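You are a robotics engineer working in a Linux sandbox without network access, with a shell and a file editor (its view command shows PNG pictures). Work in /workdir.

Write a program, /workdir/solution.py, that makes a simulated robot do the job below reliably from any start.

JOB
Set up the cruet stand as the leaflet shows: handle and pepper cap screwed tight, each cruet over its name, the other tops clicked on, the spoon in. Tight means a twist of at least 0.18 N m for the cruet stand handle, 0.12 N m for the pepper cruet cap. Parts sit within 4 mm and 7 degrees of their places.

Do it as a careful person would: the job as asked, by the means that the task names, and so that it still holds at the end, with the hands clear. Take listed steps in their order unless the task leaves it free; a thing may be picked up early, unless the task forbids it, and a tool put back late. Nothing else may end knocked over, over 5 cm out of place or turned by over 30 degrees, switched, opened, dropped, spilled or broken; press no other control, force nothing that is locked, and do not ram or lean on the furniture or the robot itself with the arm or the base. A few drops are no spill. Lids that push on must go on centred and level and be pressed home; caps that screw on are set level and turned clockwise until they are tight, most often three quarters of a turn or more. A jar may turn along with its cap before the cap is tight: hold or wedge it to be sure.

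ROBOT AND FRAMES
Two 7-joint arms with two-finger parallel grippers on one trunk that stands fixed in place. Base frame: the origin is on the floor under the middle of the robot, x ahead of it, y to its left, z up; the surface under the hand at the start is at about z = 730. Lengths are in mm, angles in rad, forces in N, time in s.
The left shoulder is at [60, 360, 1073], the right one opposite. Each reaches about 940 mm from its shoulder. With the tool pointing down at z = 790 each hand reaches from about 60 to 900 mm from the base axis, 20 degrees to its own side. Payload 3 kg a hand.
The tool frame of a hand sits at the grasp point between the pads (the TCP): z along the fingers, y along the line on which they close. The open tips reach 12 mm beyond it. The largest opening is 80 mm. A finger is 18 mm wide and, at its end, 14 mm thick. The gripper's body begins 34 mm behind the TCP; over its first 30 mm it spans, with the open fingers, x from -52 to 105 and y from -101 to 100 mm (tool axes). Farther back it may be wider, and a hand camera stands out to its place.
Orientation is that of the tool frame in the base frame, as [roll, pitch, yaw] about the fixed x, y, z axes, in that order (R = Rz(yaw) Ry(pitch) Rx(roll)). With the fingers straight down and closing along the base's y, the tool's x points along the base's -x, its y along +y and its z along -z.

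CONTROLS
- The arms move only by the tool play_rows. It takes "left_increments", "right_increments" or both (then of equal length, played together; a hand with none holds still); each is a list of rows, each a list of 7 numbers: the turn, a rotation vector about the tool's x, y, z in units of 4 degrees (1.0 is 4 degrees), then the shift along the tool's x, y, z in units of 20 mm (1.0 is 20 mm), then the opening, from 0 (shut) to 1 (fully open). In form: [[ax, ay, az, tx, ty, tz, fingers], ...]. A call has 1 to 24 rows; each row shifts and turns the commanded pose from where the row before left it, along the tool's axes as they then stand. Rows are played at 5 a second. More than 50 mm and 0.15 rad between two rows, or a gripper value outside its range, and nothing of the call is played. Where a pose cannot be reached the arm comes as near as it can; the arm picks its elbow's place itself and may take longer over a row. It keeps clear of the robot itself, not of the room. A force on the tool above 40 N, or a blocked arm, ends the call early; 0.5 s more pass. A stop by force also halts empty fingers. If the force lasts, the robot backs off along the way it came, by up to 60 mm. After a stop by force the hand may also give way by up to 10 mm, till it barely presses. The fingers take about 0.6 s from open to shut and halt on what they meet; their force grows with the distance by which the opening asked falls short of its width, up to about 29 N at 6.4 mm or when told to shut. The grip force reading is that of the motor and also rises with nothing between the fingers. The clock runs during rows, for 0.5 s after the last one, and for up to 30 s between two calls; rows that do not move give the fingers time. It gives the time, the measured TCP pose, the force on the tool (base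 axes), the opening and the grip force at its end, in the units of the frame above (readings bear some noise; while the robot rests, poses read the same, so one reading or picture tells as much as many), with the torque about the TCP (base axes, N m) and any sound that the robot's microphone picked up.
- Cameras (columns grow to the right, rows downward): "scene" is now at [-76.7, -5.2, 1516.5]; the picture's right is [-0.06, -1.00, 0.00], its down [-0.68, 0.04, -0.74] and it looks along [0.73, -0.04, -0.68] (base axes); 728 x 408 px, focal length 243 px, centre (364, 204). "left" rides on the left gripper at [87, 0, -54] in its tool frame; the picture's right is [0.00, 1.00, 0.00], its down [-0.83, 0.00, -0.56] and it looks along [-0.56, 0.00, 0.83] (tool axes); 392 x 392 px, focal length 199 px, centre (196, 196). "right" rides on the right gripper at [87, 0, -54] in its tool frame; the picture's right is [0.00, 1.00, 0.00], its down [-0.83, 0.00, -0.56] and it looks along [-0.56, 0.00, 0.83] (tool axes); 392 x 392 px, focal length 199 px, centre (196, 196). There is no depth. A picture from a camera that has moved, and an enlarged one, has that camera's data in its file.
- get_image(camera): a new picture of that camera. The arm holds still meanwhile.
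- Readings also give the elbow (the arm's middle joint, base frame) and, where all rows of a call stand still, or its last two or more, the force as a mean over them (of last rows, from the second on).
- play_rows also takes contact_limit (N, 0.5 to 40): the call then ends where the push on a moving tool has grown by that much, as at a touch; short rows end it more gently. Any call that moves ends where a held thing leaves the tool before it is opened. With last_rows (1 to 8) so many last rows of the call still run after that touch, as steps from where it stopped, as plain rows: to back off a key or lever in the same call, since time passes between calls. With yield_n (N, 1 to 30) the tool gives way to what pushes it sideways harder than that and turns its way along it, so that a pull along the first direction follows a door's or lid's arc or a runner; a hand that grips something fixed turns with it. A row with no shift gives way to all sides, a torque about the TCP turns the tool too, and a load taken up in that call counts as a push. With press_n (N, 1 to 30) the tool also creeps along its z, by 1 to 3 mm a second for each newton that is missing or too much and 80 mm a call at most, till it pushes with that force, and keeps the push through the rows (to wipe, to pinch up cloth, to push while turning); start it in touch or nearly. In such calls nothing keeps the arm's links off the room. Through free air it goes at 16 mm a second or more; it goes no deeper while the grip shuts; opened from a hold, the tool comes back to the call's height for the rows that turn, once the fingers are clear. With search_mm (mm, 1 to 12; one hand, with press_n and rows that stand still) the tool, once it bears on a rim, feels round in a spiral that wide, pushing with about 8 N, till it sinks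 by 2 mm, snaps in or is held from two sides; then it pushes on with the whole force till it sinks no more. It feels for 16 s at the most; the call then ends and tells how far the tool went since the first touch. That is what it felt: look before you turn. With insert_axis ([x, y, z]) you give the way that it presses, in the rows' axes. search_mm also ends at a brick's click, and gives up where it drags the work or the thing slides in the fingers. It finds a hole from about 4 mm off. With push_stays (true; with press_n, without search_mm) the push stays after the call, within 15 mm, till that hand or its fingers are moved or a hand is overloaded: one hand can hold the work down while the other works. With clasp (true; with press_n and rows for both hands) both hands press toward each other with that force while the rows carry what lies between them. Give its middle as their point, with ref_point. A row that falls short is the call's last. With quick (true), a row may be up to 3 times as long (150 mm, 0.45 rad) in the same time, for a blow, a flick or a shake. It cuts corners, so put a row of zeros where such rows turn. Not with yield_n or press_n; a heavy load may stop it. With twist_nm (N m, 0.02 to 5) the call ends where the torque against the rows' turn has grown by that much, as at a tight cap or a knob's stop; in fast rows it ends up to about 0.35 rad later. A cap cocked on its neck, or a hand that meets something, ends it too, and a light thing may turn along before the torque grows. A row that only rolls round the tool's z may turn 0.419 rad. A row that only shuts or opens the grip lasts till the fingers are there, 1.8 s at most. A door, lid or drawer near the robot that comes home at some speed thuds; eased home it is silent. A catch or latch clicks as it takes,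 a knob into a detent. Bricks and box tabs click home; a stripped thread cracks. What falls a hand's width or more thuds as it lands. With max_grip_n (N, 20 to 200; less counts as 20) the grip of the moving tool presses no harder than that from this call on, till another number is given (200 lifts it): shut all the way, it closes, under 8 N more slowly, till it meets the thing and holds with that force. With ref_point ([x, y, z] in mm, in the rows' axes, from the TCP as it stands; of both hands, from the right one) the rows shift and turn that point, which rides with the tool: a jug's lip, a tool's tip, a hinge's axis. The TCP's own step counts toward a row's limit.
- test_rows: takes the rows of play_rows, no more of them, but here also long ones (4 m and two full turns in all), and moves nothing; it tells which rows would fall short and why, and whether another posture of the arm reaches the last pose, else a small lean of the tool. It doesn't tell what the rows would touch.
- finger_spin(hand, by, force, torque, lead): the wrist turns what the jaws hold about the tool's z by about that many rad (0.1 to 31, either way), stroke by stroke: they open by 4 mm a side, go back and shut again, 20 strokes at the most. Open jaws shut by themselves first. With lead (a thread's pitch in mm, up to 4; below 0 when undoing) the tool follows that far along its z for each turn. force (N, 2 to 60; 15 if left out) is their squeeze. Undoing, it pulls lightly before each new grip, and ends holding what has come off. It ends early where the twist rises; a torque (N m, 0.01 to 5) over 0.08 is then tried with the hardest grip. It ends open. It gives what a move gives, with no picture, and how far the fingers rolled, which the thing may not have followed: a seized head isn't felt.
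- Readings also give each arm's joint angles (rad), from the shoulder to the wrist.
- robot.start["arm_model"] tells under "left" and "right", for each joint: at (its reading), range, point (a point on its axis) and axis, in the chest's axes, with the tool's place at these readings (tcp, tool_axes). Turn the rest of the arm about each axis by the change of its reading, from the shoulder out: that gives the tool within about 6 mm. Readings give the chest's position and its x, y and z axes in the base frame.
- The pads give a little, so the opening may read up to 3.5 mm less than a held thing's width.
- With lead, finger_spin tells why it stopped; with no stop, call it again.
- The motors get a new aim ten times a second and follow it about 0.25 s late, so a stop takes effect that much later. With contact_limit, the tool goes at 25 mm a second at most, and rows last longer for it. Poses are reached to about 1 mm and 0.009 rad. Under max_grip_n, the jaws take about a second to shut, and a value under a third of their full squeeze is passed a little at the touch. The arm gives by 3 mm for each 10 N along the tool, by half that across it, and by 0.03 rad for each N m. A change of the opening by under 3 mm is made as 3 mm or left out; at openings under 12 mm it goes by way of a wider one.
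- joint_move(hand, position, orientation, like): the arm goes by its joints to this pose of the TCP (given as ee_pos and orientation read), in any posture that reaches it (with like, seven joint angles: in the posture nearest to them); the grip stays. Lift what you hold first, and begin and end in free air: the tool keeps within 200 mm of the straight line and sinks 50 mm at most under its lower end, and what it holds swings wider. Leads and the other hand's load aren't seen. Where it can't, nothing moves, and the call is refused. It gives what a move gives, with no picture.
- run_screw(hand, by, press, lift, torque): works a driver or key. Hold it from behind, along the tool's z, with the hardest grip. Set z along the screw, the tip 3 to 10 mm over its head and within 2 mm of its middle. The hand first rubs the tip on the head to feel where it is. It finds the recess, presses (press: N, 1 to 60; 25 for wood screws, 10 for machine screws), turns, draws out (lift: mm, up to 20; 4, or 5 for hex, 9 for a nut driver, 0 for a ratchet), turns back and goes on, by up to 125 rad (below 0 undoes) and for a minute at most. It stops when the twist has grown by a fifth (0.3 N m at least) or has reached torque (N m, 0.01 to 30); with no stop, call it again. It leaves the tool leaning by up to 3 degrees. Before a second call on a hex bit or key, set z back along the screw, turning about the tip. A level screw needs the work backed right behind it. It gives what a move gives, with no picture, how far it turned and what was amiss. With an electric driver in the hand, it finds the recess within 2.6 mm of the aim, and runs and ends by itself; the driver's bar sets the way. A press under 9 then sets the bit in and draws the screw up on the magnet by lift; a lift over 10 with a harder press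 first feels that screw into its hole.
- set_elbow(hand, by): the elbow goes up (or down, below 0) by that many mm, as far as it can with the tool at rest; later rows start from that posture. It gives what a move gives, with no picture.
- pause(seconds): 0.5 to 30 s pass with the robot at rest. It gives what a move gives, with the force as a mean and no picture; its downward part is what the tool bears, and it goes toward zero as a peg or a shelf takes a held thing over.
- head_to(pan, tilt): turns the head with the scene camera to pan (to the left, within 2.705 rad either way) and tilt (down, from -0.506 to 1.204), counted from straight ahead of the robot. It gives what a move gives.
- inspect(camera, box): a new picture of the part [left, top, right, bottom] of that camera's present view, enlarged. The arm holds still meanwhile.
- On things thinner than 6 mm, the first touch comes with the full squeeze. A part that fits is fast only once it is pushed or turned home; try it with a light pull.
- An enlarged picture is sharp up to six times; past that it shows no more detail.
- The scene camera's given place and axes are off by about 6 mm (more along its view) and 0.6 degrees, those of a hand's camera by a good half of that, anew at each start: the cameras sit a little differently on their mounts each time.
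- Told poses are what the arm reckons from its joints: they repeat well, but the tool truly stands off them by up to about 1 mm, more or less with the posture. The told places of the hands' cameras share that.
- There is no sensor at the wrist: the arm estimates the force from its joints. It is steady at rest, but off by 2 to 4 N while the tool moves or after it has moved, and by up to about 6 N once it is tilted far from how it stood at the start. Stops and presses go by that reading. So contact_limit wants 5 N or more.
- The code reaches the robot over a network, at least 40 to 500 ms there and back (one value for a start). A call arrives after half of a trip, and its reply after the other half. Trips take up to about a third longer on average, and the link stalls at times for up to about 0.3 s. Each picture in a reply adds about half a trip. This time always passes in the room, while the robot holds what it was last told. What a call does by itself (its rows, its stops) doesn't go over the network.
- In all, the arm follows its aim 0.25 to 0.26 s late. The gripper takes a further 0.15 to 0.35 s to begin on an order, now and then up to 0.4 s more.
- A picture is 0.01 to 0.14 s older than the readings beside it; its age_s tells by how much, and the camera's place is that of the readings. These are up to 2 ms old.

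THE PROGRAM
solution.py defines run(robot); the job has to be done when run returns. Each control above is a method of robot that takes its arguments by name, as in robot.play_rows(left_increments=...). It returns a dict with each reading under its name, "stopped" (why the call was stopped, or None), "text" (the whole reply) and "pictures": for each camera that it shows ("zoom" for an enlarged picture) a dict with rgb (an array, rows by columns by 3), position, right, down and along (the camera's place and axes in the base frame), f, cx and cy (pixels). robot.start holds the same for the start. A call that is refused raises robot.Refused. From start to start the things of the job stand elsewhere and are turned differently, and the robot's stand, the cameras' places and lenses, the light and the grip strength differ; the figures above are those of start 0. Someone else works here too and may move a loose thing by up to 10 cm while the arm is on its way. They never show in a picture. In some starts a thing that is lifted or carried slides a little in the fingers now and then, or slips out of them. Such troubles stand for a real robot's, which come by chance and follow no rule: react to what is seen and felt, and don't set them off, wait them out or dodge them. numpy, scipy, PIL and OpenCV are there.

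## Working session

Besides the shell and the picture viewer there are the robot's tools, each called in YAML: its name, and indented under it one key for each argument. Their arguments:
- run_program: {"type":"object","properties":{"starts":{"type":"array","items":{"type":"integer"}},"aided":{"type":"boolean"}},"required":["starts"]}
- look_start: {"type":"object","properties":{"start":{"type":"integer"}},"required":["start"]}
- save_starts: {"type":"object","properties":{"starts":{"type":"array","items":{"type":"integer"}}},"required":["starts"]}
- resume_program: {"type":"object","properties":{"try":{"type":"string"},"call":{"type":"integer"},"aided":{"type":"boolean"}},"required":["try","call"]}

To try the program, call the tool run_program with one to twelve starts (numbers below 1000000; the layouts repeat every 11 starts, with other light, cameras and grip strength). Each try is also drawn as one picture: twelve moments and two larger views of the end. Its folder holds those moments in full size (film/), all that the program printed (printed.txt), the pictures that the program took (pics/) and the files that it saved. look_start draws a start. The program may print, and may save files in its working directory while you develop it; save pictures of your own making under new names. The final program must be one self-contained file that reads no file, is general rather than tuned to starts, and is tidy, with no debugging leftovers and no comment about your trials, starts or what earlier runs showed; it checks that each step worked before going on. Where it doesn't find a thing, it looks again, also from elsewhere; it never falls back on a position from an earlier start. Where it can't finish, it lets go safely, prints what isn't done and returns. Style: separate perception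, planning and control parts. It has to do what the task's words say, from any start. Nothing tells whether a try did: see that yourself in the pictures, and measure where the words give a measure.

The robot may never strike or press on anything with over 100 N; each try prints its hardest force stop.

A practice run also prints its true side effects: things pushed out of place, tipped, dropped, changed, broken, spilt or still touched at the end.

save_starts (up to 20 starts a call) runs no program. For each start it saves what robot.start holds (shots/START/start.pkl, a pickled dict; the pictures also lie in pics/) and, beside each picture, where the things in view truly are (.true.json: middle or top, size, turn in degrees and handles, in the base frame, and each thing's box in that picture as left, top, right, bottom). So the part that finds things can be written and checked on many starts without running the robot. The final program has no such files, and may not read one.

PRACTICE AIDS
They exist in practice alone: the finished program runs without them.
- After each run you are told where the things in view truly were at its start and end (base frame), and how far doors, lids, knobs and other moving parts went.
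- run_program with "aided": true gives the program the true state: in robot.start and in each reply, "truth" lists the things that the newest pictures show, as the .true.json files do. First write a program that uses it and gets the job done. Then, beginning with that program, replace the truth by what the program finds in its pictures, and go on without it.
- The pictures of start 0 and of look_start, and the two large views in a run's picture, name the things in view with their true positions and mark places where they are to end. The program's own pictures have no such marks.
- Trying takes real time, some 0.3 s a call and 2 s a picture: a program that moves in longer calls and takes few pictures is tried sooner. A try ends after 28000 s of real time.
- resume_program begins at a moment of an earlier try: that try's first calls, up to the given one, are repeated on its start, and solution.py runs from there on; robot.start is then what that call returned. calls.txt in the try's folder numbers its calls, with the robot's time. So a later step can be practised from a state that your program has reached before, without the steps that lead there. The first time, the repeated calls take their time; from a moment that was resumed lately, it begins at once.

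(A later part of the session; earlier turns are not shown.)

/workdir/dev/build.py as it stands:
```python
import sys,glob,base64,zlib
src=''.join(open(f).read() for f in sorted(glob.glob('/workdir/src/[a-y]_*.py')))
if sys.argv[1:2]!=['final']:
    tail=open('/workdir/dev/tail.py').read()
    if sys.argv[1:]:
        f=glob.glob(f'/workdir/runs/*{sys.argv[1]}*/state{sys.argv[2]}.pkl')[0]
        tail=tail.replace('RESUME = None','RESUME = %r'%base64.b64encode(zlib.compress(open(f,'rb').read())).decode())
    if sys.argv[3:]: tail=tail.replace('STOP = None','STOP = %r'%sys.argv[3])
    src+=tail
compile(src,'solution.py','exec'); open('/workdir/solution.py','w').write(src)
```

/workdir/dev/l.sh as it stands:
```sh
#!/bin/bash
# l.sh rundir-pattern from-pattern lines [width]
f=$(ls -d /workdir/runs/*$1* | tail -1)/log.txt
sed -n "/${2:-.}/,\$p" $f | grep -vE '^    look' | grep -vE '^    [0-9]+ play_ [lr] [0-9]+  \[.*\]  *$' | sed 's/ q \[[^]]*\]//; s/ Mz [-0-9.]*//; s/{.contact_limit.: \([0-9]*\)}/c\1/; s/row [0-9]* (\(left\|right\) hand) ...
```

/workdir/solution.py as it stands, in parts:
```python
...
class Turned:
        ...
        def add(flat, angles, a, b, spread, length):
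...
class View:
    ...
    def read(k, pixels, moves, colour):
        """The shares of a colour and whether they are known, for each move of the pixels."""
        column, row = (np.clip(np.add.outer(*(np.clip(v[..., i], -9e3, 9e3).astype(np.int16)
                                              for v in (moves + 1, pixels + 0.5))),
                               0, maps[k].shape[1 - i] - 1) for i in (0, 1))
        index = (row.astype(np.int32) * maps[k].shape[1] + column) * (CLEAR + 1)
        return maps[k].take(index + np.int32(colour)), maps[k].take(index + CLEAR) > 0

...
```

```bash
cd /workdir && for d in runs/0[2-4]*; do [ -f $d/log.txt ] || continue; awk -v d=$d '/^reach_for spoon/{print d, $0; f=1} f&&/refit_held spoon/{print "      ", $0; f=0} /left the tool/{print "   LOST", d, $0}' $d/log.txt | cut -c1-170; done | sed 's/-> .*\[/[/' | tail -90
```

```text
   LOST runs/031_start0     577 play_ r 4  [ 630.4 -277.9  845.9] az-40 l0 r0 F [ 0.1 -1.4 -0.3] Mz -0.17 w 0.0 q [ 2.1 -0.2  0.6  1. ] stopped in row 4 (right hand): the
runs/032_start0 reach_for spoon right [ 824.9 -253.2  756.2] az-3 l5 r0 [844s]
          refit_held spoon s0.49 seen 75 err [ 1.1 -1.1 -0. ] t95/95 y-92/-91@0 in tool [-60.3   0.1   6.5] lean 90.2
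   LOST runs/035_start114     174 play_ r 4  [ 815.1 -261.5  795. ] az13 l10 r180 F [-0.6  1.7 -1.2] Mz -0.11 w 0.0 q [ 1.4 -0.1  0.6 -3.2] row 4 (right hand): the held t
runs/036_start115 reach_for spoon right [ 733.9 -223.6  761.3] az140 l5 r180 [1645s]
          refit_held spoon s0.39 seen 120 err [0.1 0.7 0.5] t95/95 y-130/-132@0 in tool [-24.    0.4   5.1] lean 99.9
runs/036_start115 reach_for spoon right [ 629.5 -145.2  758. ] az-90 l5 r180 [1693s]
          refit_held spoon s0.37 seen 96 err [ 0.5 -0.1 -0.7] t95/95 y0/-3@0 in tool [-58.9  -0.1  -2.5] lean 100.3
runs/036_start117 reach_for spoon right [ 610.5 -265.1  758.8] az-18 l5 r0 [1576s]
          refit_held spoon s0.38 seen 87 err [-1.2  1.1  0.3] t96/95 y-108/-107@0 in tool [-55.8  -0.2   8.1] lean 90.4
runs/036_start118 reach_for spoon right [ 676.7 -166.9  761.1] az-66 l15 r0 [2932s]
          refit_held spoon SLID s0.51 seen 75 err [0.1 0.4 1.5] t87/82 y-156/-165@0 in tool [-22.5   0.1  18.7] lean 71.9
runs/036_start118 reach_for spoon right [634.4 -61.6 758.7] az90 l5 r0 [2979s]
          refit_held spoon s0.38 seen 84 err [ 0.2 -0.2  0.4] t95/95 y0/6@0 in tool [-55.5   0.3   9. ] lean 90.0
   LOST runs/036_start119     929 play_ r 4  [638.2   5.4 845.7] az-60 l60 r180 F [0.2 0.1 0.2] Mz 0.03 w 0.0 q [ 1.4 -0.6  1.2 -1. ] row 4 (right hand): the held thing l
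runs/036_start119 reach_for spoon right [ 611.5 -264.7  758.6] az15 l5 r0 [2030s]
          refit_held spoon s0.37 seen 82 err [-2.2  0.4  0.1] t95/95 y-75/-76@0 in tool [-55.7   0.3   9. ] lean 89.8
   LOST runs/036_start120     328 play_ r 18  [ 751.3 -328.6  845.7] az1 l3 r0 F [ 0.8 -0.1  2.2] Mz 0.05 w 0.0 q [ 1.7 -0.3  0.8  0.2] row 4 (right hand): the held thing
runs/036_start120 reach_for spoon right [ 600.1 -319.1  759.2] az-37 l5 r0 [2076s]
          refit_held spoon s0.42 seen 95 err [-1.4  1.1  0.6] t95/95 y-127/-126@0 in tool [-55.5   0.5   8.9] lean 90.1
runs/037_start121 reach_for spoon right [ 828.3 -251.3  759.3] az-3 l5 r0 [2107s]
          refit_held spoon s0.57 seen 104 err [-1.1  0.8  0.2] t95/95 y-92/-92@0 in tool [-55.2   0.2   9.3] lean 90.0
runs/037_start122 reach_for spoon right [ 756.  -219.6  759.1] az-64 l5 r0 [1809s]
          refit_held spoon s0.32 seen 91 err [-0.2  0.5  0.2] t95/95 y-154/-153@0 in tool [-55.6   0.1   9. ] lean 89.9
runs/037_start123 reach_for spoon right [618.8 -65.8 761.2] az144 l15 r0 [2224s]
          refit_held spoon s0.58 seen 97 err [-2.3 -0.8  0.4] t95/96 y54/52@0 in tool [-24.7   1.1  13.1] lean 80.1
runs/037_start123 reach_for spoon left [616.7 -13.8 758.8] az89 l5 r0 [2266s]
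          refit_held spoon s0.42 seen 97 err [-0.6 -1.   0.9] t95/95 y-1/-1@0 in tool [-55.8   0.2   8.4] lean 90.2
   LOST runs/037_start124     657 play_ l 4  [653.5 325.2 853.6] az35 l50 r180 F [ 1.1  0.1 -1.2] Mz 0.01 w 0.0 q [ 2.2 -1.9  0.7 -0.7] row 4 (left hand): the held thing 
runs/037_start124 reach_for spoon right [ 759.1 -155.4  758.6] az27 l5 r0 [2162s]
          refit_held spoon s0.40 seen 88 err [-0.9 -0.6  0. ] t95/95 y-63/-62@0 in tool [-55.6   0.4   9.2] lean 89.8
runs/037_start125 reach_for spoon right [ 644.1 -182.5  758. ] az165 l5 r0 [1884s]
          refit_held spoon s0.57 seen 87 err [ 0.4 -0.5 -0.3] t95/95 y75/73@0 in tool [-55.9  -0.2   8.6] lean 89.9
   LOST runs/037_start127     548 play_ r 4  [633.7 -48.7 845.3] az-40 l0 r0 F [ 1.3  0.1 -1.3] Mz -0.04 w 23.8 q [1.7 1.1 1.1 0.6] row 4 (right hand): the held thing lef
   LOST runs/037_start127     549 play_ r 15 {'contact_limit': 6} [633.8 -48.6 845.3] az-40 l0 r0 F [0.8 0.  1.5] Mz -0.09 w 0.0 q [1.7 1.1 1.1 0.6] row 1 (right hand): t
runs/037_start127 reach_for spoon right [ 758.5 -156.4  758.8] az147 l5 r0 [1999s]
          refit_held spoon s0.40 seen 81 err [ 0.3 -0.4 -0.2] t95/95 y57/67@0 in tool [-55.5   0.3   9.3] lean 89.8
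runs/039_start126 reach_for spoon right [ 733.8 -224.8  761.2] az139 l5 r180 [1851s]
          refit_held spoon s0.45 seen 107 err [ 0.4 -0.5  0.2] t95/92 y-131/-131@0 in tool [-24.7  -0.2   4.5] lean 99.8
runs/039_start126 reach_for spoon right [ 630.4 -146.6  758.5] az91 l5 r0 [1897s]
          refit_held spoon s0.34 seen 84 err [ 0.8 -0.2  0.7] t95/95 y2/-35@0 in tool [-55.8  -0.3   8.4] lean 90.1
runs/039_start128 reach_for spoon right [ 610.5 -267.7  759. ] az-18 l5 r0 [1679s]
          refit_held spoon s0.33 seen 88 err [0.9 0.  0.6] t95/95 y-108/-107@0 in tool [-55.9   0.7   8.3] lean 90.1
runs/039_start129 reach_for spoon right [ 676.8 -167.3  761.6] az-66 l15 r0 [1780s]
          refit_held spoon s0.38 seen 87 err [ 1.1 -1.1  2.4] t95/81 y-156/-162@0 in tool [-24.3   0.1  13.8] lean 80.0
runs/039_start129 reach_for spoon right [634.5 -65.9 759.2] az90 l5 r0 [1836s]
          refit_held spoon s0.37 seen 85 err [ 0.8 -0.7  1.1] t95/94 y0/3@0 in tool [-55.9  -0.1   8.3] lean 90.1
runs/039_start130 reach_for spoon right [ 613.6 -264.9  759. ] az15 l5 r0 [2046s]
          refit_held spoon s0.39 seen 85 err [0.1 0.5 0.5] t95/95 y-76/-76@0 in tool [-55.7  -0.1   8.3] lean 90.3
runs/039_start131 reach_for spoon right [ 599.  -317.6  758.3] az143 l5 r180 [1539s]
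          refit_held spoon s0.52 seen 94 err [-0.1 -0.1 -0.4] t95/95 y-127/-126@0 in tool [-58.3  -0.3  -0.9] lean 99.7
   LOST runs/039_start134     175 play_ r 4  [ 781.6 -240.1  795.8] az-53 l10 r180 F [ 1.   0.2 -0.3] Mz -0.07 w 0.0 q [ 1.5  0.1  0.7 -2. ] row 4 (right hand): the held 
runs/039_start134 reach_for spoon right [621.3 -65.9 760. ] az144 l25 r0 [1780s]
          refit_held spoon s0.37 seen 74 err [-1.4  1.4  1.2] t95/91 y54/54@0 in tool [-23.3   0.3  17.9] lean 70.0
runs/039_start134 reach_for spoon left [613.7 -11.5 758.2] az91 l5 r0 [1831s]
          refit_held spoon s0.38 seen 88 err [-0.7  1.6  0.1] t95/94 y1/0@0 in tool [-56.4   1.3   7.8] lean 90.1
   LOST runs/041_start133     183 play_ r 4  [873.5  -8.1 844.7] az15 l50 r180 F [0.8 0.1 1.8] Mz -0.09 w 0.0 q [ 1.  -0.8  0.1 -2.3] row 4 (right hand): the held thing l
   LOST runs/041_start133     656 play_ l 14  [730.1 145.7 879.3] az10 l60 r180 F [-4.7 -1.2 -0.7] Mz 0.11 w 0.0 q [ 1.8 -2.1  0.4 -0.6] row 6 (left hand): the held thing
runs/041_start133 reach_for spoon right [ 754.5 -218.2  759.5] az-64 l5 r0 [1887s]
          refit_held spoon s0.47 seen 91 err [-1.   0.8  1.1] t95/95 y-154/-153@0 in tool [-55.8   0.5   8.8] lean 89.8
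runs/044_start137 reach_for spoon right [ 733.1 -224.2  761.4] az139 l5 r180 [2775s]
          refit_held spoon s0.49 seen 111 err [ 0.1  0.5 -0.2] t95/92 y-131/-132@0 in tool [-24.6   0.2   4.6] lean 99.8
runs/044_start137 reach_for spoon right [ 630.8 -143.7  758.7] az90 l5 r0 [2879s]
          refit_held spoon s0.36 seen 89 err [-0.7 -0.3  0.3] t95/94 y-0/-2@0 in tool [-55.6  -0.    9.3] lean 89.7
runs/044_start138 reach_for spoon right [ 727.7 -137.4  761.1] az-34 l5 r180 [2336s]
          refit_held spoon s0.56 seen 108 err [-1.2  0.2 -0.1] t95/94 y56/95@0 in tool [-23.4   0.2   5.3] lean 99.8
runs/044_start138 reach_for spoon right [ 634.5 -214.2  758.4] az89 l5 r0 [2429s]
          refit_held spoon s0.32 seen 83 err [-0.7 -0.5  0.9] t95/95 y1/156@0 in tool [-55.8   0.4   8.5] lean 90.1
runs/045_start139 reach_for spoon right [ 610.2 -266.4  757. ] az-18 l5 r0 [1312s]
          refit_held spoon s0.29 seen 82 err [ 0.5 -0.1 -1.5] t95/95 y-108/-107@0 in tool [-56.   -0.    8.4] lean 90.0
runs/045_start140 reach_for spoon right [ 675.6 -166.5  761.1] az-66 l25 r0 [1296s]
          refit_held spoon s0.46 seen 73 err [ 0.6 -1.2  1.3] t95/89 y-156/-157@0 in tool [-23.1   0.2  18. ] lean 70.1
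runs/045_start140 reach_for spoon right [632.5 -66.  759.3] az90 l5 r0 [1336s]
          refit_held spoon s0.40 seen 81 err [-0.2 -1.4  0.8] t95/94 y-0/0@0 in tool [-55.8  -0.1   8.9] lean 89.8
runs/049_start149 reach_for spoon right [ 754.8 -155.1  757.8] az-32 l5 r180 [1335s]
   LOST runs/049_start149     966 play_ r 4  [ 754.3 -155.7  787.8] az-33 l5 r180 F [-0.4  0.  -0.8] Mz 0.05 w 0.0 q [ 1.5 -0.1  0.7 -2.2] row 4 (right hand): the held th
runs/049_start149 reach_for spoon right [ 763.9 -154.2  757.8] az-34 l5 r180 [1451s]
          refit_held spoon s0.48 seen 85 err [ 0.2 -0.2  0.7] t95/95 y56/-135@0 in tool [-58.9   0.2  -2.6] lean 100.3
runs/049_start151 reach_for spoon right [ 677.1 -167.6  762.6] az-66 l15 r0 [1489s]
          refit_held spoon s0.59 seen 86 err [ 0.2 -0.1  1.1] t95/96 y-156/-154@0 in tool [-23.9   0.1  13.6] lean 80.2
runs/049_start151 reach_for spoon right [632.8 -63.1 760.3] az90 l5 r0 [1529s]
          refit_held spoon s0.37 seen 95 err [ 0.2 -1.4  1.5] t95/95 y0/5@0 in tool [-55.   -0.6   9.6] lean 90.0
   LOST runs/049_start151     1109 play_ r 23  [632.4 -64.5 864.3] az91 l5 r0 F [0.7 0.3 0.4] Mz -0.21 w 0.0 q [ 1.8 -0.7  0.8 -0.7] row 4 (right hand): the held thing le
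runs/049_start151 reach_for spoon left [ 619.  -130.2  760.3] az-80 l5 r0 [1637s]
          refit_held spoon s0.36 seen 87 err [-0.   0.8  2.2] t96/95 y-170/11@0 in tool [-55.8  -0.5   7.7] lean 90.7
runs/049_start152 reach_for spoon right [ 612.9 -265.7  758.6] az15 l5 r0 [1328s]
          refit_held spoon s0.38 seen 96 err [-0.6 -0.6 -0.1] t95/95 y-75/-76@0 in tool [-55.8  -0.5   8.6] lean 90.0
runs/049_start153 reach_for spoon right [ 601.9 -319.8  759. ] az-37 l5 r0 [1315s]
          refit_held spoon s0.41 seen 94 err [0.3 0.2 0.7] t95/95 y-127/-127@0 in tool [-55.4   0.1   9.2] lean 90.0
```

```bash
cd /workdir && export OMP_NUM_THREADS=1 OPENBLAS_NUM_THREADS=1; cat dev/loaded.py | head -40; V=1 python dev/loaded.py 049 | cut -c1-200 | head -40; for s in 149 151 152 153; do echo == $s; dev/l.sh 049_start$s "^insert handle" 22 170; done
```

```text
import glob,re,sys,collections
tot=collections.Counter(); sw=collections.Counter(); rows=[]
for f in sorted(sum((glob.glob(f'/workdir/runs/{p}*/log.txt') for p in sys.argv[1:]),[])):
    cur=None
    for l in open(f):
        if l.startswith('reach_for'): cur=dict(head=l.strip(),held=False,j=[],zs=[],xs=[])
        elif cur and 'refit_held' in l: cur['held']=True
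        elif cur and cur['held'] and (m:=re.match(r'\s+\d+ (play_|joint) (.) \d+ .*?\[\s*([-\d.]+)\s+([-\d.]+)\s+([-\d.]+)\s*\] az',l)):
            cur['zs'].append(float(m[5])); cur['xs'].append(float(m[3]))
            if m[1]=='joint': cur['j'].append(l)
        elif cur and (l.startswith('let_go') or 'MISHAP' in l):
            if cur['held']:
                n=' '.join(cur['head'].split(' [')[0].split()[1:-1]); tot[n]+=1; sw[n]+=bool(cur['j'])
                rows.append((f.split('/')[3],cur))
            cur=None
print({n:f'{sw[n]}/{tot[n]}' for n in tot}, sum(sw.values()), sum(tot.values()))
import numpy as np
print('max z no swing',np.percentile([max(c['zs']) for _,c in rows if not c['j'] and c['zs']],[10,50,90]),'min x',np.percentile([min(c['xs']) for _,c in rows if not c['j'] and c['zs']],[0,10,50]))
if __import__('os').environ.get('V'):
    for r,c in rows:
        if c['j']: print(r[4:],re.sub(r'\s+',' ',c['head'])[10:125],len(c['j']))
{'frame': '0/4', 'handle': '3/6', 'pepper cruet': '6/14', 'pepper cap': '0/4', 'oil cruet': '1/4', 'vinegar cruet': '1/4', 'mustard cruet': '0/4', 'oil stopper': '1/4', 'vinegar stopper': '1/6', 'must
max z no swing [824.48 906.9  929.54] min x [610.7  632.72 689.5 ]
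start149 handle left [633.4 -50.6 758.9] az-91 l12 r0 -> [737.3 34.8 855.8] az35 l80 r180 [387s] 1
start149 pepper cruet right [635.2 -40.1 816.9] az70 l0 r0 -> False [676s] 2
start151 handle right [ 595.7 -306.7 760.7] az-120 l32 r180 -> [739.1 35.4 826.6] az35 l60 r0 [432s] 1
start151 pepper cruet left [632.4 340.3 789.7] az45 l40 r180 -> [ 773. -158.5 792.7] az-30 l40 r180 [726s] 1
start151 pepper cruet right [ 779.7 -163.3 818.8] az70 l0 r0 -> False [831s] 2
start151 oil cruet left [795.7 407.3 825.6] az-75 l50 r180 -> [775.1 76.9 839.9] az-105 l50 r180 [965s] 7
start151 oil stopper left [739.3 373.4 765.1] az-135 l22 r0 -> [774.7 78.3 862.9] az-106 l60 r180 [1248s] 7
start151 spoon left [ 619. -130.2 760.3] az-80 l5 r0 -> [709.7 77.7 846.7] az-61 l90 r180 [1637s] 1
start152 pepper cruet right [ 657.8 -328.5 817.2] az70 l0 r0 -> False [729s] 2
start152 vinegar cruet right [501.3 -10.4 756.2] az-0 l0 r0 -> [ 710.8 -121.6 832.4] az59 l90 r180 [910s] 7
start152 pepper cruet right [641.4 6.8 816.6] az-60 l60 r180 -> [ 772.6 -122. 830.3] az104 l60 r180 [990s] 7
start152 mustard lid right [ 685.7 -240.5 763.9] az59 l51 r180 -> [712.6 -55.8 836.8] az-61 l50 r180 [1251s] 7
start153 handle right [ 826.4 -176.4 758.6] az92 l2 r0 -> [739.1 -14.5 857.8] az35 l90 r180 [387s] 2
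start153 pepper cruet right [ 727.1 -242.1 817.6] az70 l0 r0 -> False [653s] 2
start153 vinegar stopper right [634.7 75.7 763.1] az91 l1 r0 -> [714.7 -49.3 852.6] az64 l90 r180 [1173s] 1
== 149
insert handle left [633.4 -50.6 758.9] az-91 l12 r0 -> [737.3  34.8 855.8] az35 l80 r180 [401s]
   glide handle False turning 5
   refit_held handle s0.41 seen 181 err [ 0.3  0.2 -1.1] t0/0 y125/119@0 in tool [-44.3   0.   16.8] lean 80.0
   track base True 2 views s0.51/0.31 seen 803/130 err [-0.   0.3 -0.2] t0/0 y0/-90@0
   refit_held handle s0.40 seen 232 err [ 0.6 -0.  -1.2] t0/0 y125/119@0 in tool [-43.9   0.6  17.2] lean 80.1
   track base True 3 views s0.51/0.50 seen 931/143 err [ 0.1  0.4 -0.3] t0/0 y0/-90@0
   refit_held handle s0.42 seen 258 err [ 0.7 -0.  -1. ] t0/0 y126/120@0 in tool [-43.9   0.6  17.2] lean 80.1
   track base True 4 views s0.51/0.54 seen 1151/221 err [ 0.2  0.5 -0.3] t0/0 y0/-90@0
    275 play_ l 19 c6 [736.6  35.5 856.1] az36 l80 r180 F [ 1.4 -2.1  3. ] w 9.1 touch 
   sink handle True short 0.2
let_go [423s]
check_seat handle [424s]
   track base True 2 views s0.52/0.52 seen 1318/475 err [-0.5 -0.   0.2] t0/0 y-0/-90@0
   is_seated handle True s0.43 seen 756 off [ 1.3  1.2 -0.7] 1.9 err [-0.5 -0.  -1.2] t0/0 y125/120@0
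===== tighten the handle () call 282 [429s]
   track base True 1 views s0.48/0.48 seen 1608/1614 err [-0.5  0.2  0. ] t0/0 y-0/-90@0
    292 play_ l 6 c8 [743.2  40.7 918.5] az-55 l0 r0 F [ 2.5 -0.3  1.7] w 62.2  
    295 play_ l 4 {'press_n': 10} [743.5  40.9 918.4] az-55 l0 r0 F [0.5 1.8 9.3] w 7.5  
    296 play_ l 20 {'press_n': 10, 'twist_nm': 0.3} [743.9  40.3 917.7] az155 l1 r0 F [-1.2  2.3  8.9] w 7.5  
    300 play_ l 1 c8 [743.5  41.1 919.6] az-25 l1 r0 F [0.7 0.2 0.3] w 62.1  
    303 play_ l 4 {'press_n': 10} [743.5  40.9 919.6] az-25 l1 r0 F [-2.1 -1.2  9.6] w 7.5  
    304 play_ l 24 {'press_n': 10, 'twist_nm': 0.3} [744.2  40.5 918.6] az155 l0 r0 F [-0.5 -1.3 10.9] w 7.5  
== 151
insert handle right [ 595.7 -306.7  760.7] az-120 l32 r180 -> [739.1  35.4 826.6] az35 l60 r0 [450s]
   glide handle False turning 3
   refit_held handle s0.21 seen 74 err [-1.4 -1.2  0.3] t0/1 y125/119@0 in tool [10.   0.  14.8] lean -60.0
   track base True 2 views s0.45/0.38 seen 1836/785 err [-0.1 -0.3  0.4] t0/0 y-0/-90@0
   refit_held handle s0.23 seen 87 err [-1.8 -1.3  0.4] t0/1 y125/118@0 in tool [ 9.8 -0.  14.6] lean -60.0
   track base True 3 views s0.42/0.32 seen 2519/670 err [ 0.  -0.3  0.4] t0/0 y-0/-90@0
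   refit_held handle s0.22 seen 87 err [-0.9 -1.7 -0.3] t0/1 y125/119@0 in tool [ 9.9 -0.2 14.7] lean -60.0
   track base True 4 views s0.40/0.36 seen 3363/857 err [ 0.  -0.4  0.4] t0/0 y-0/-90@0
    311 play_ r 19 c6 [739.1  34.7 836.5] az35 l60 r0 F [-0.5 -2.2  2. ] w 17.1 touch 
   sink handle False short 10.2
    314 play_ r 20 c6 [739.8  35.2 837.1] az35 l60 r0 F [-1.7 -2.7  1.6] w 17.1 touch 
   sink handle False short 10.8
    317 play_ r 19 c6 [739.1  37.7 837.7] az35 l60 r0 F [-0.2 -1.6  2.1] w 17.1 touch 
   sink handle False short 11.4
    320 play_ r 20 c6 [738.1  37.6 837.6] az35 l60 r0 F [-0.6 -1.7  2.1] w 17.1 touch 
   sink handle False short 11.3
    323 play_ r 20 c6 [737.6  34.6 826.6] az35 l60 r0 F [-1.9 -1.8  1.4] w 17.1 touch 
   sink handle True short 0.3
let_go [489s]
check_seat handle [491s]
   track base True 2 views s0.49/0.61 seen 628/399 err [-0.   0.2  0.6] t0/0 y-0/-90@0
   is_seated handle True s0.30 seen 960 off [-0.9 -1.2  0.9] 2.1 err [-0.   0.2 -0.8] t0/0 y125/117@0
== 152
insert handle right [644.2   9.9 758.2] az91 l2 r0 -> [739.  -91.6 858.4] az35 l90 r180 [394s]
   glide handle True turning 5
   refit_held handle s0.45 seen 208 err [ 0.5 -0.2 -0.7] t1/0 y125/120@0 in tool [-49.2   0.3   7.6] lean 90.4
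   track base True 2 views s0.62/0.39 seen 433/45 err [-1.9 -0.3  0.1] t0/0 y0/-89@0
   refit_held handle s0.45 seen 272 err [ 1.  -0.5 -0.4] t0/1 y125/119@0 in tool [-49.2   0.3   7.6] lean 90.4
   track base True 3 views s0.60/0.33 seen 468/37 err [-1.8 -0.3  0. ] t0/0 y0/-89@0
   refit_held handle s0.45 seen 296 err [ 0.2 -0.4 -1. ] t0/0 y126/120@0 in tool [-49.4   0.5   7.7] lean 90.5
   track base True 4 views s0.57/0.28 seen 500/39 err [-1.8 -0.3  0. ] t0/0 y0/-89@0
    274 play_ r 19 c6 [738.6 -91.2 859.1] az35 l90 r180 F [-3.9  0.5 -2.3] w 9.2 touch 
   sink handle True short -0.3
let_go [416s]
check_seat handle [418s]
   track base True 2 views s0.54/0.49 seen 989/402 err [-1.3 -0.8  0.2] t0/0 y0/-90@0
   is_seated handle True s0.46 seen 829 off [ 1.   0.9 -0.8] 2.3 err [-1.3 -0.8 -1.2] t0/0 y125/118@0
===== tighten the handle () call 281 [421s]
   track base True 1 views s0.55/0.54 seen 1669/1674 err [-0.2 -0.8 -0.2] t0/0 y0/-90@0
    291 play_ r 6 c8 [745.5 -87.6 919.9] az125 l0 r0 F [-0.5  3.2 -1.2] w 62.1  
    294 play_ r 4 {'press_n': 10} [745.8 -87.6 919.8] az125 l0 r0 F [-4.3  1.  11. ] w 7.5  
    295 play_ r 24 {'press_n': 10, 'twist_nm': 0.3} [745.2 -86.3 918.4] az-50 l1 r0 F [-3.5  2.6  9.6] w 7.5  
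    299 play_ r 1 c8 [745.1 -89.3 918.5] az130 l0 r0 F [ 1.1  2.6 -1.1] w 61.5  
    302 play_ r 4 {'press_n': 10} [745.6 -88.5 918.4] az130 l0 r0 F [-4.2  0.6 10. ] w 7.5  
    303 play_ r 24 {'press_n': 10, 'twist_nm': 0.3} [745.2 -86.6 917.1] az-50 l0 r0 F [-4.2  6.3 10.1] w 7.5  
== 153
insert handle right [ 826.4 -176.4  758.6] az92 l2 r0 -> [739.1 -14.5 857.8] az35 l90 r180 [401s]
   glide handle False turning 5
   glide handle False turning 0
   refit_held handle s0.42 seen 202 err [ 1.5 -0.9 -1. ] t0/2 y124/116@0 in tool [-49.  -0.   8.] lean 90.0
   track base True 2 views s0.57/0.30 seen 460/39 err [ 1.1 -2.2  0.7] t0/0 y-0/-90@0
   refit_held handle s0.41 seen 260 err [ 1.7 -2.1 -0.4] t1/2 y124/116@0 in tool [-48.9   1.    8. ] lean 90.3
   track base True 3 views s0.55/0.38 seen 497/39 err [ 1.1 -2.1  0.7] t0/0 y-1/-90@0
   refit_held handle s0.41 seen 286 err [ 2.  -1.3 -0.8] t0/3 y125/117@0 in tool [-49.1   0.8   8.1] lean 90.1
   track base True 4 views s0.53/0.27 seen 532/37 err [ 1.1 -2.   0.6] t0/0 y-1/-90@0
    281 play_ r 19 c6 [739.  -15.5 869.1] az35 l90 r180 F [-0.2 -3.2 -2.1] w 9.2 touch 
   sink handle False short 9.4
    284 play_ r 19 c6 [740.9 -16.2 870. ] az34 l90 r180 F [ 1.3 -3.5  1.3] w 9.2 touch 
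   sink handle False short 10.3
    287 play_ r 19 c6 [739.2 -14.3 868.3] az34 l90 r180 F [ 2.3 -1.8 -0.1] w 9.2 touch 
   sink handle False short 8.6
    290 play_ r 19 c6 [738.3 -15.2 858.8] az35 l90 r180 F [-0.6 -5.9  1.9] w 9.0 touch 
   sink handle True short -0.9
let_go [444s]
check_seat handle [446s]
   track base True 2 views s0.55/0.51 seen 975/395 err [ 0.3 -1.6  1.3] t0/0 y-0/-90@0
   is_seated handle True s0.43 seen 853 off [ 0.3  0.8 -0.1] 1.2 err [ 0.3 -1.6 -0.2] t0/0 y125/116@0
===== tighten the handle () call 297 [449s]
```

```bash
cd /workdir && export OMP_NUM_THREADS=1 OPENBLAS_NUM_THREADS=1; python dev/build.py final && cp solution.py /tmp/final_v3.py && rm -rf /tmp/src_v3 && cp -r src /tmp/src_v3 && wc solution.py && awk 'length>105' solution.py | wc -l && python - <<'E'
import re,ast,collections
s=open('/workdir/solution.py').read()
t=ast.parse(s)
names=set()
for n in ast.walk(t):
    if isinstance(n,(ast.FunctionDef,ast.ClassDef)): names.add(n.name)
    if isinstance(n,ast.Name) and isinstance(n.ctx,ast.Store): names.add(n.id)
    if isinstance(n,ast.Attribute) and isinstance(n.ctx,ast.Store): names.add(n.attr)
    if isinstance(n,ast.alias): names.add((n.asname or n.name).split('.')[0])
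    if isinstance(n,ast.arg): names.add(n.arg)
c=collections.Counter(re.findall(r'\w+',s))
print([n for n in names if c[n]<2])
E
head -40 solution.py; grep -n "open(\|pickle\|truth\|print(" solution.py
```

```text
  2512  14341 125409 solution.py
0
['__call__']
"""Sets up a cruet stand with two arms and their hand cameras.

The program has five parts: geometry and the shapes of the things, perception
(outlines of those shapes fitted to pictures), planning (grasps, put-down spots
and ways that keep clear of everything), control (the robot's calls) and the job
itself.  Lengths are in mm, angles in degrees unless a name says otherwise, and
poses are 4 x 4 matrices in the base frame.
"""
from collections import Counter, namedtuple
from contextlib import suppress
from copy import copy
from functools import partial
from itertools import compress, islice, product, takewhile
from warnings import catch_warnings

import cv2
import numpy as np
from scipy.spatial.transform import Rotation

# =============================================================================
# Geometry
# =============================================================================

X, Y, UP = np.eye(3)


def unit(v):
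    v = np.asarray(v, float)
    return v / (np.linalg.norm(v, axis=-1, keepdims=True) + 1e-12)


def dot(a, b):
    return (a * b).sum(-1)


def pose_of(rotation=np.eye(3), position=(0, 0, 0)):
    rotation, position = np.asarray(rotation), np.asarray(position)
    pose = np.zeros(np.broadcast_shapes(rotation.shape[:-2], position.shape[:-1]) + (4, 4))
    pose[..., :3, :3], pose[..., :3, 3], pose[..., 3, 3] = rotation, position, 1
    return pose
2495:                print("Not done:", "; ".join(goals))
2505:                print(f"While trying to {goals[0]}: {mishap}.")
```

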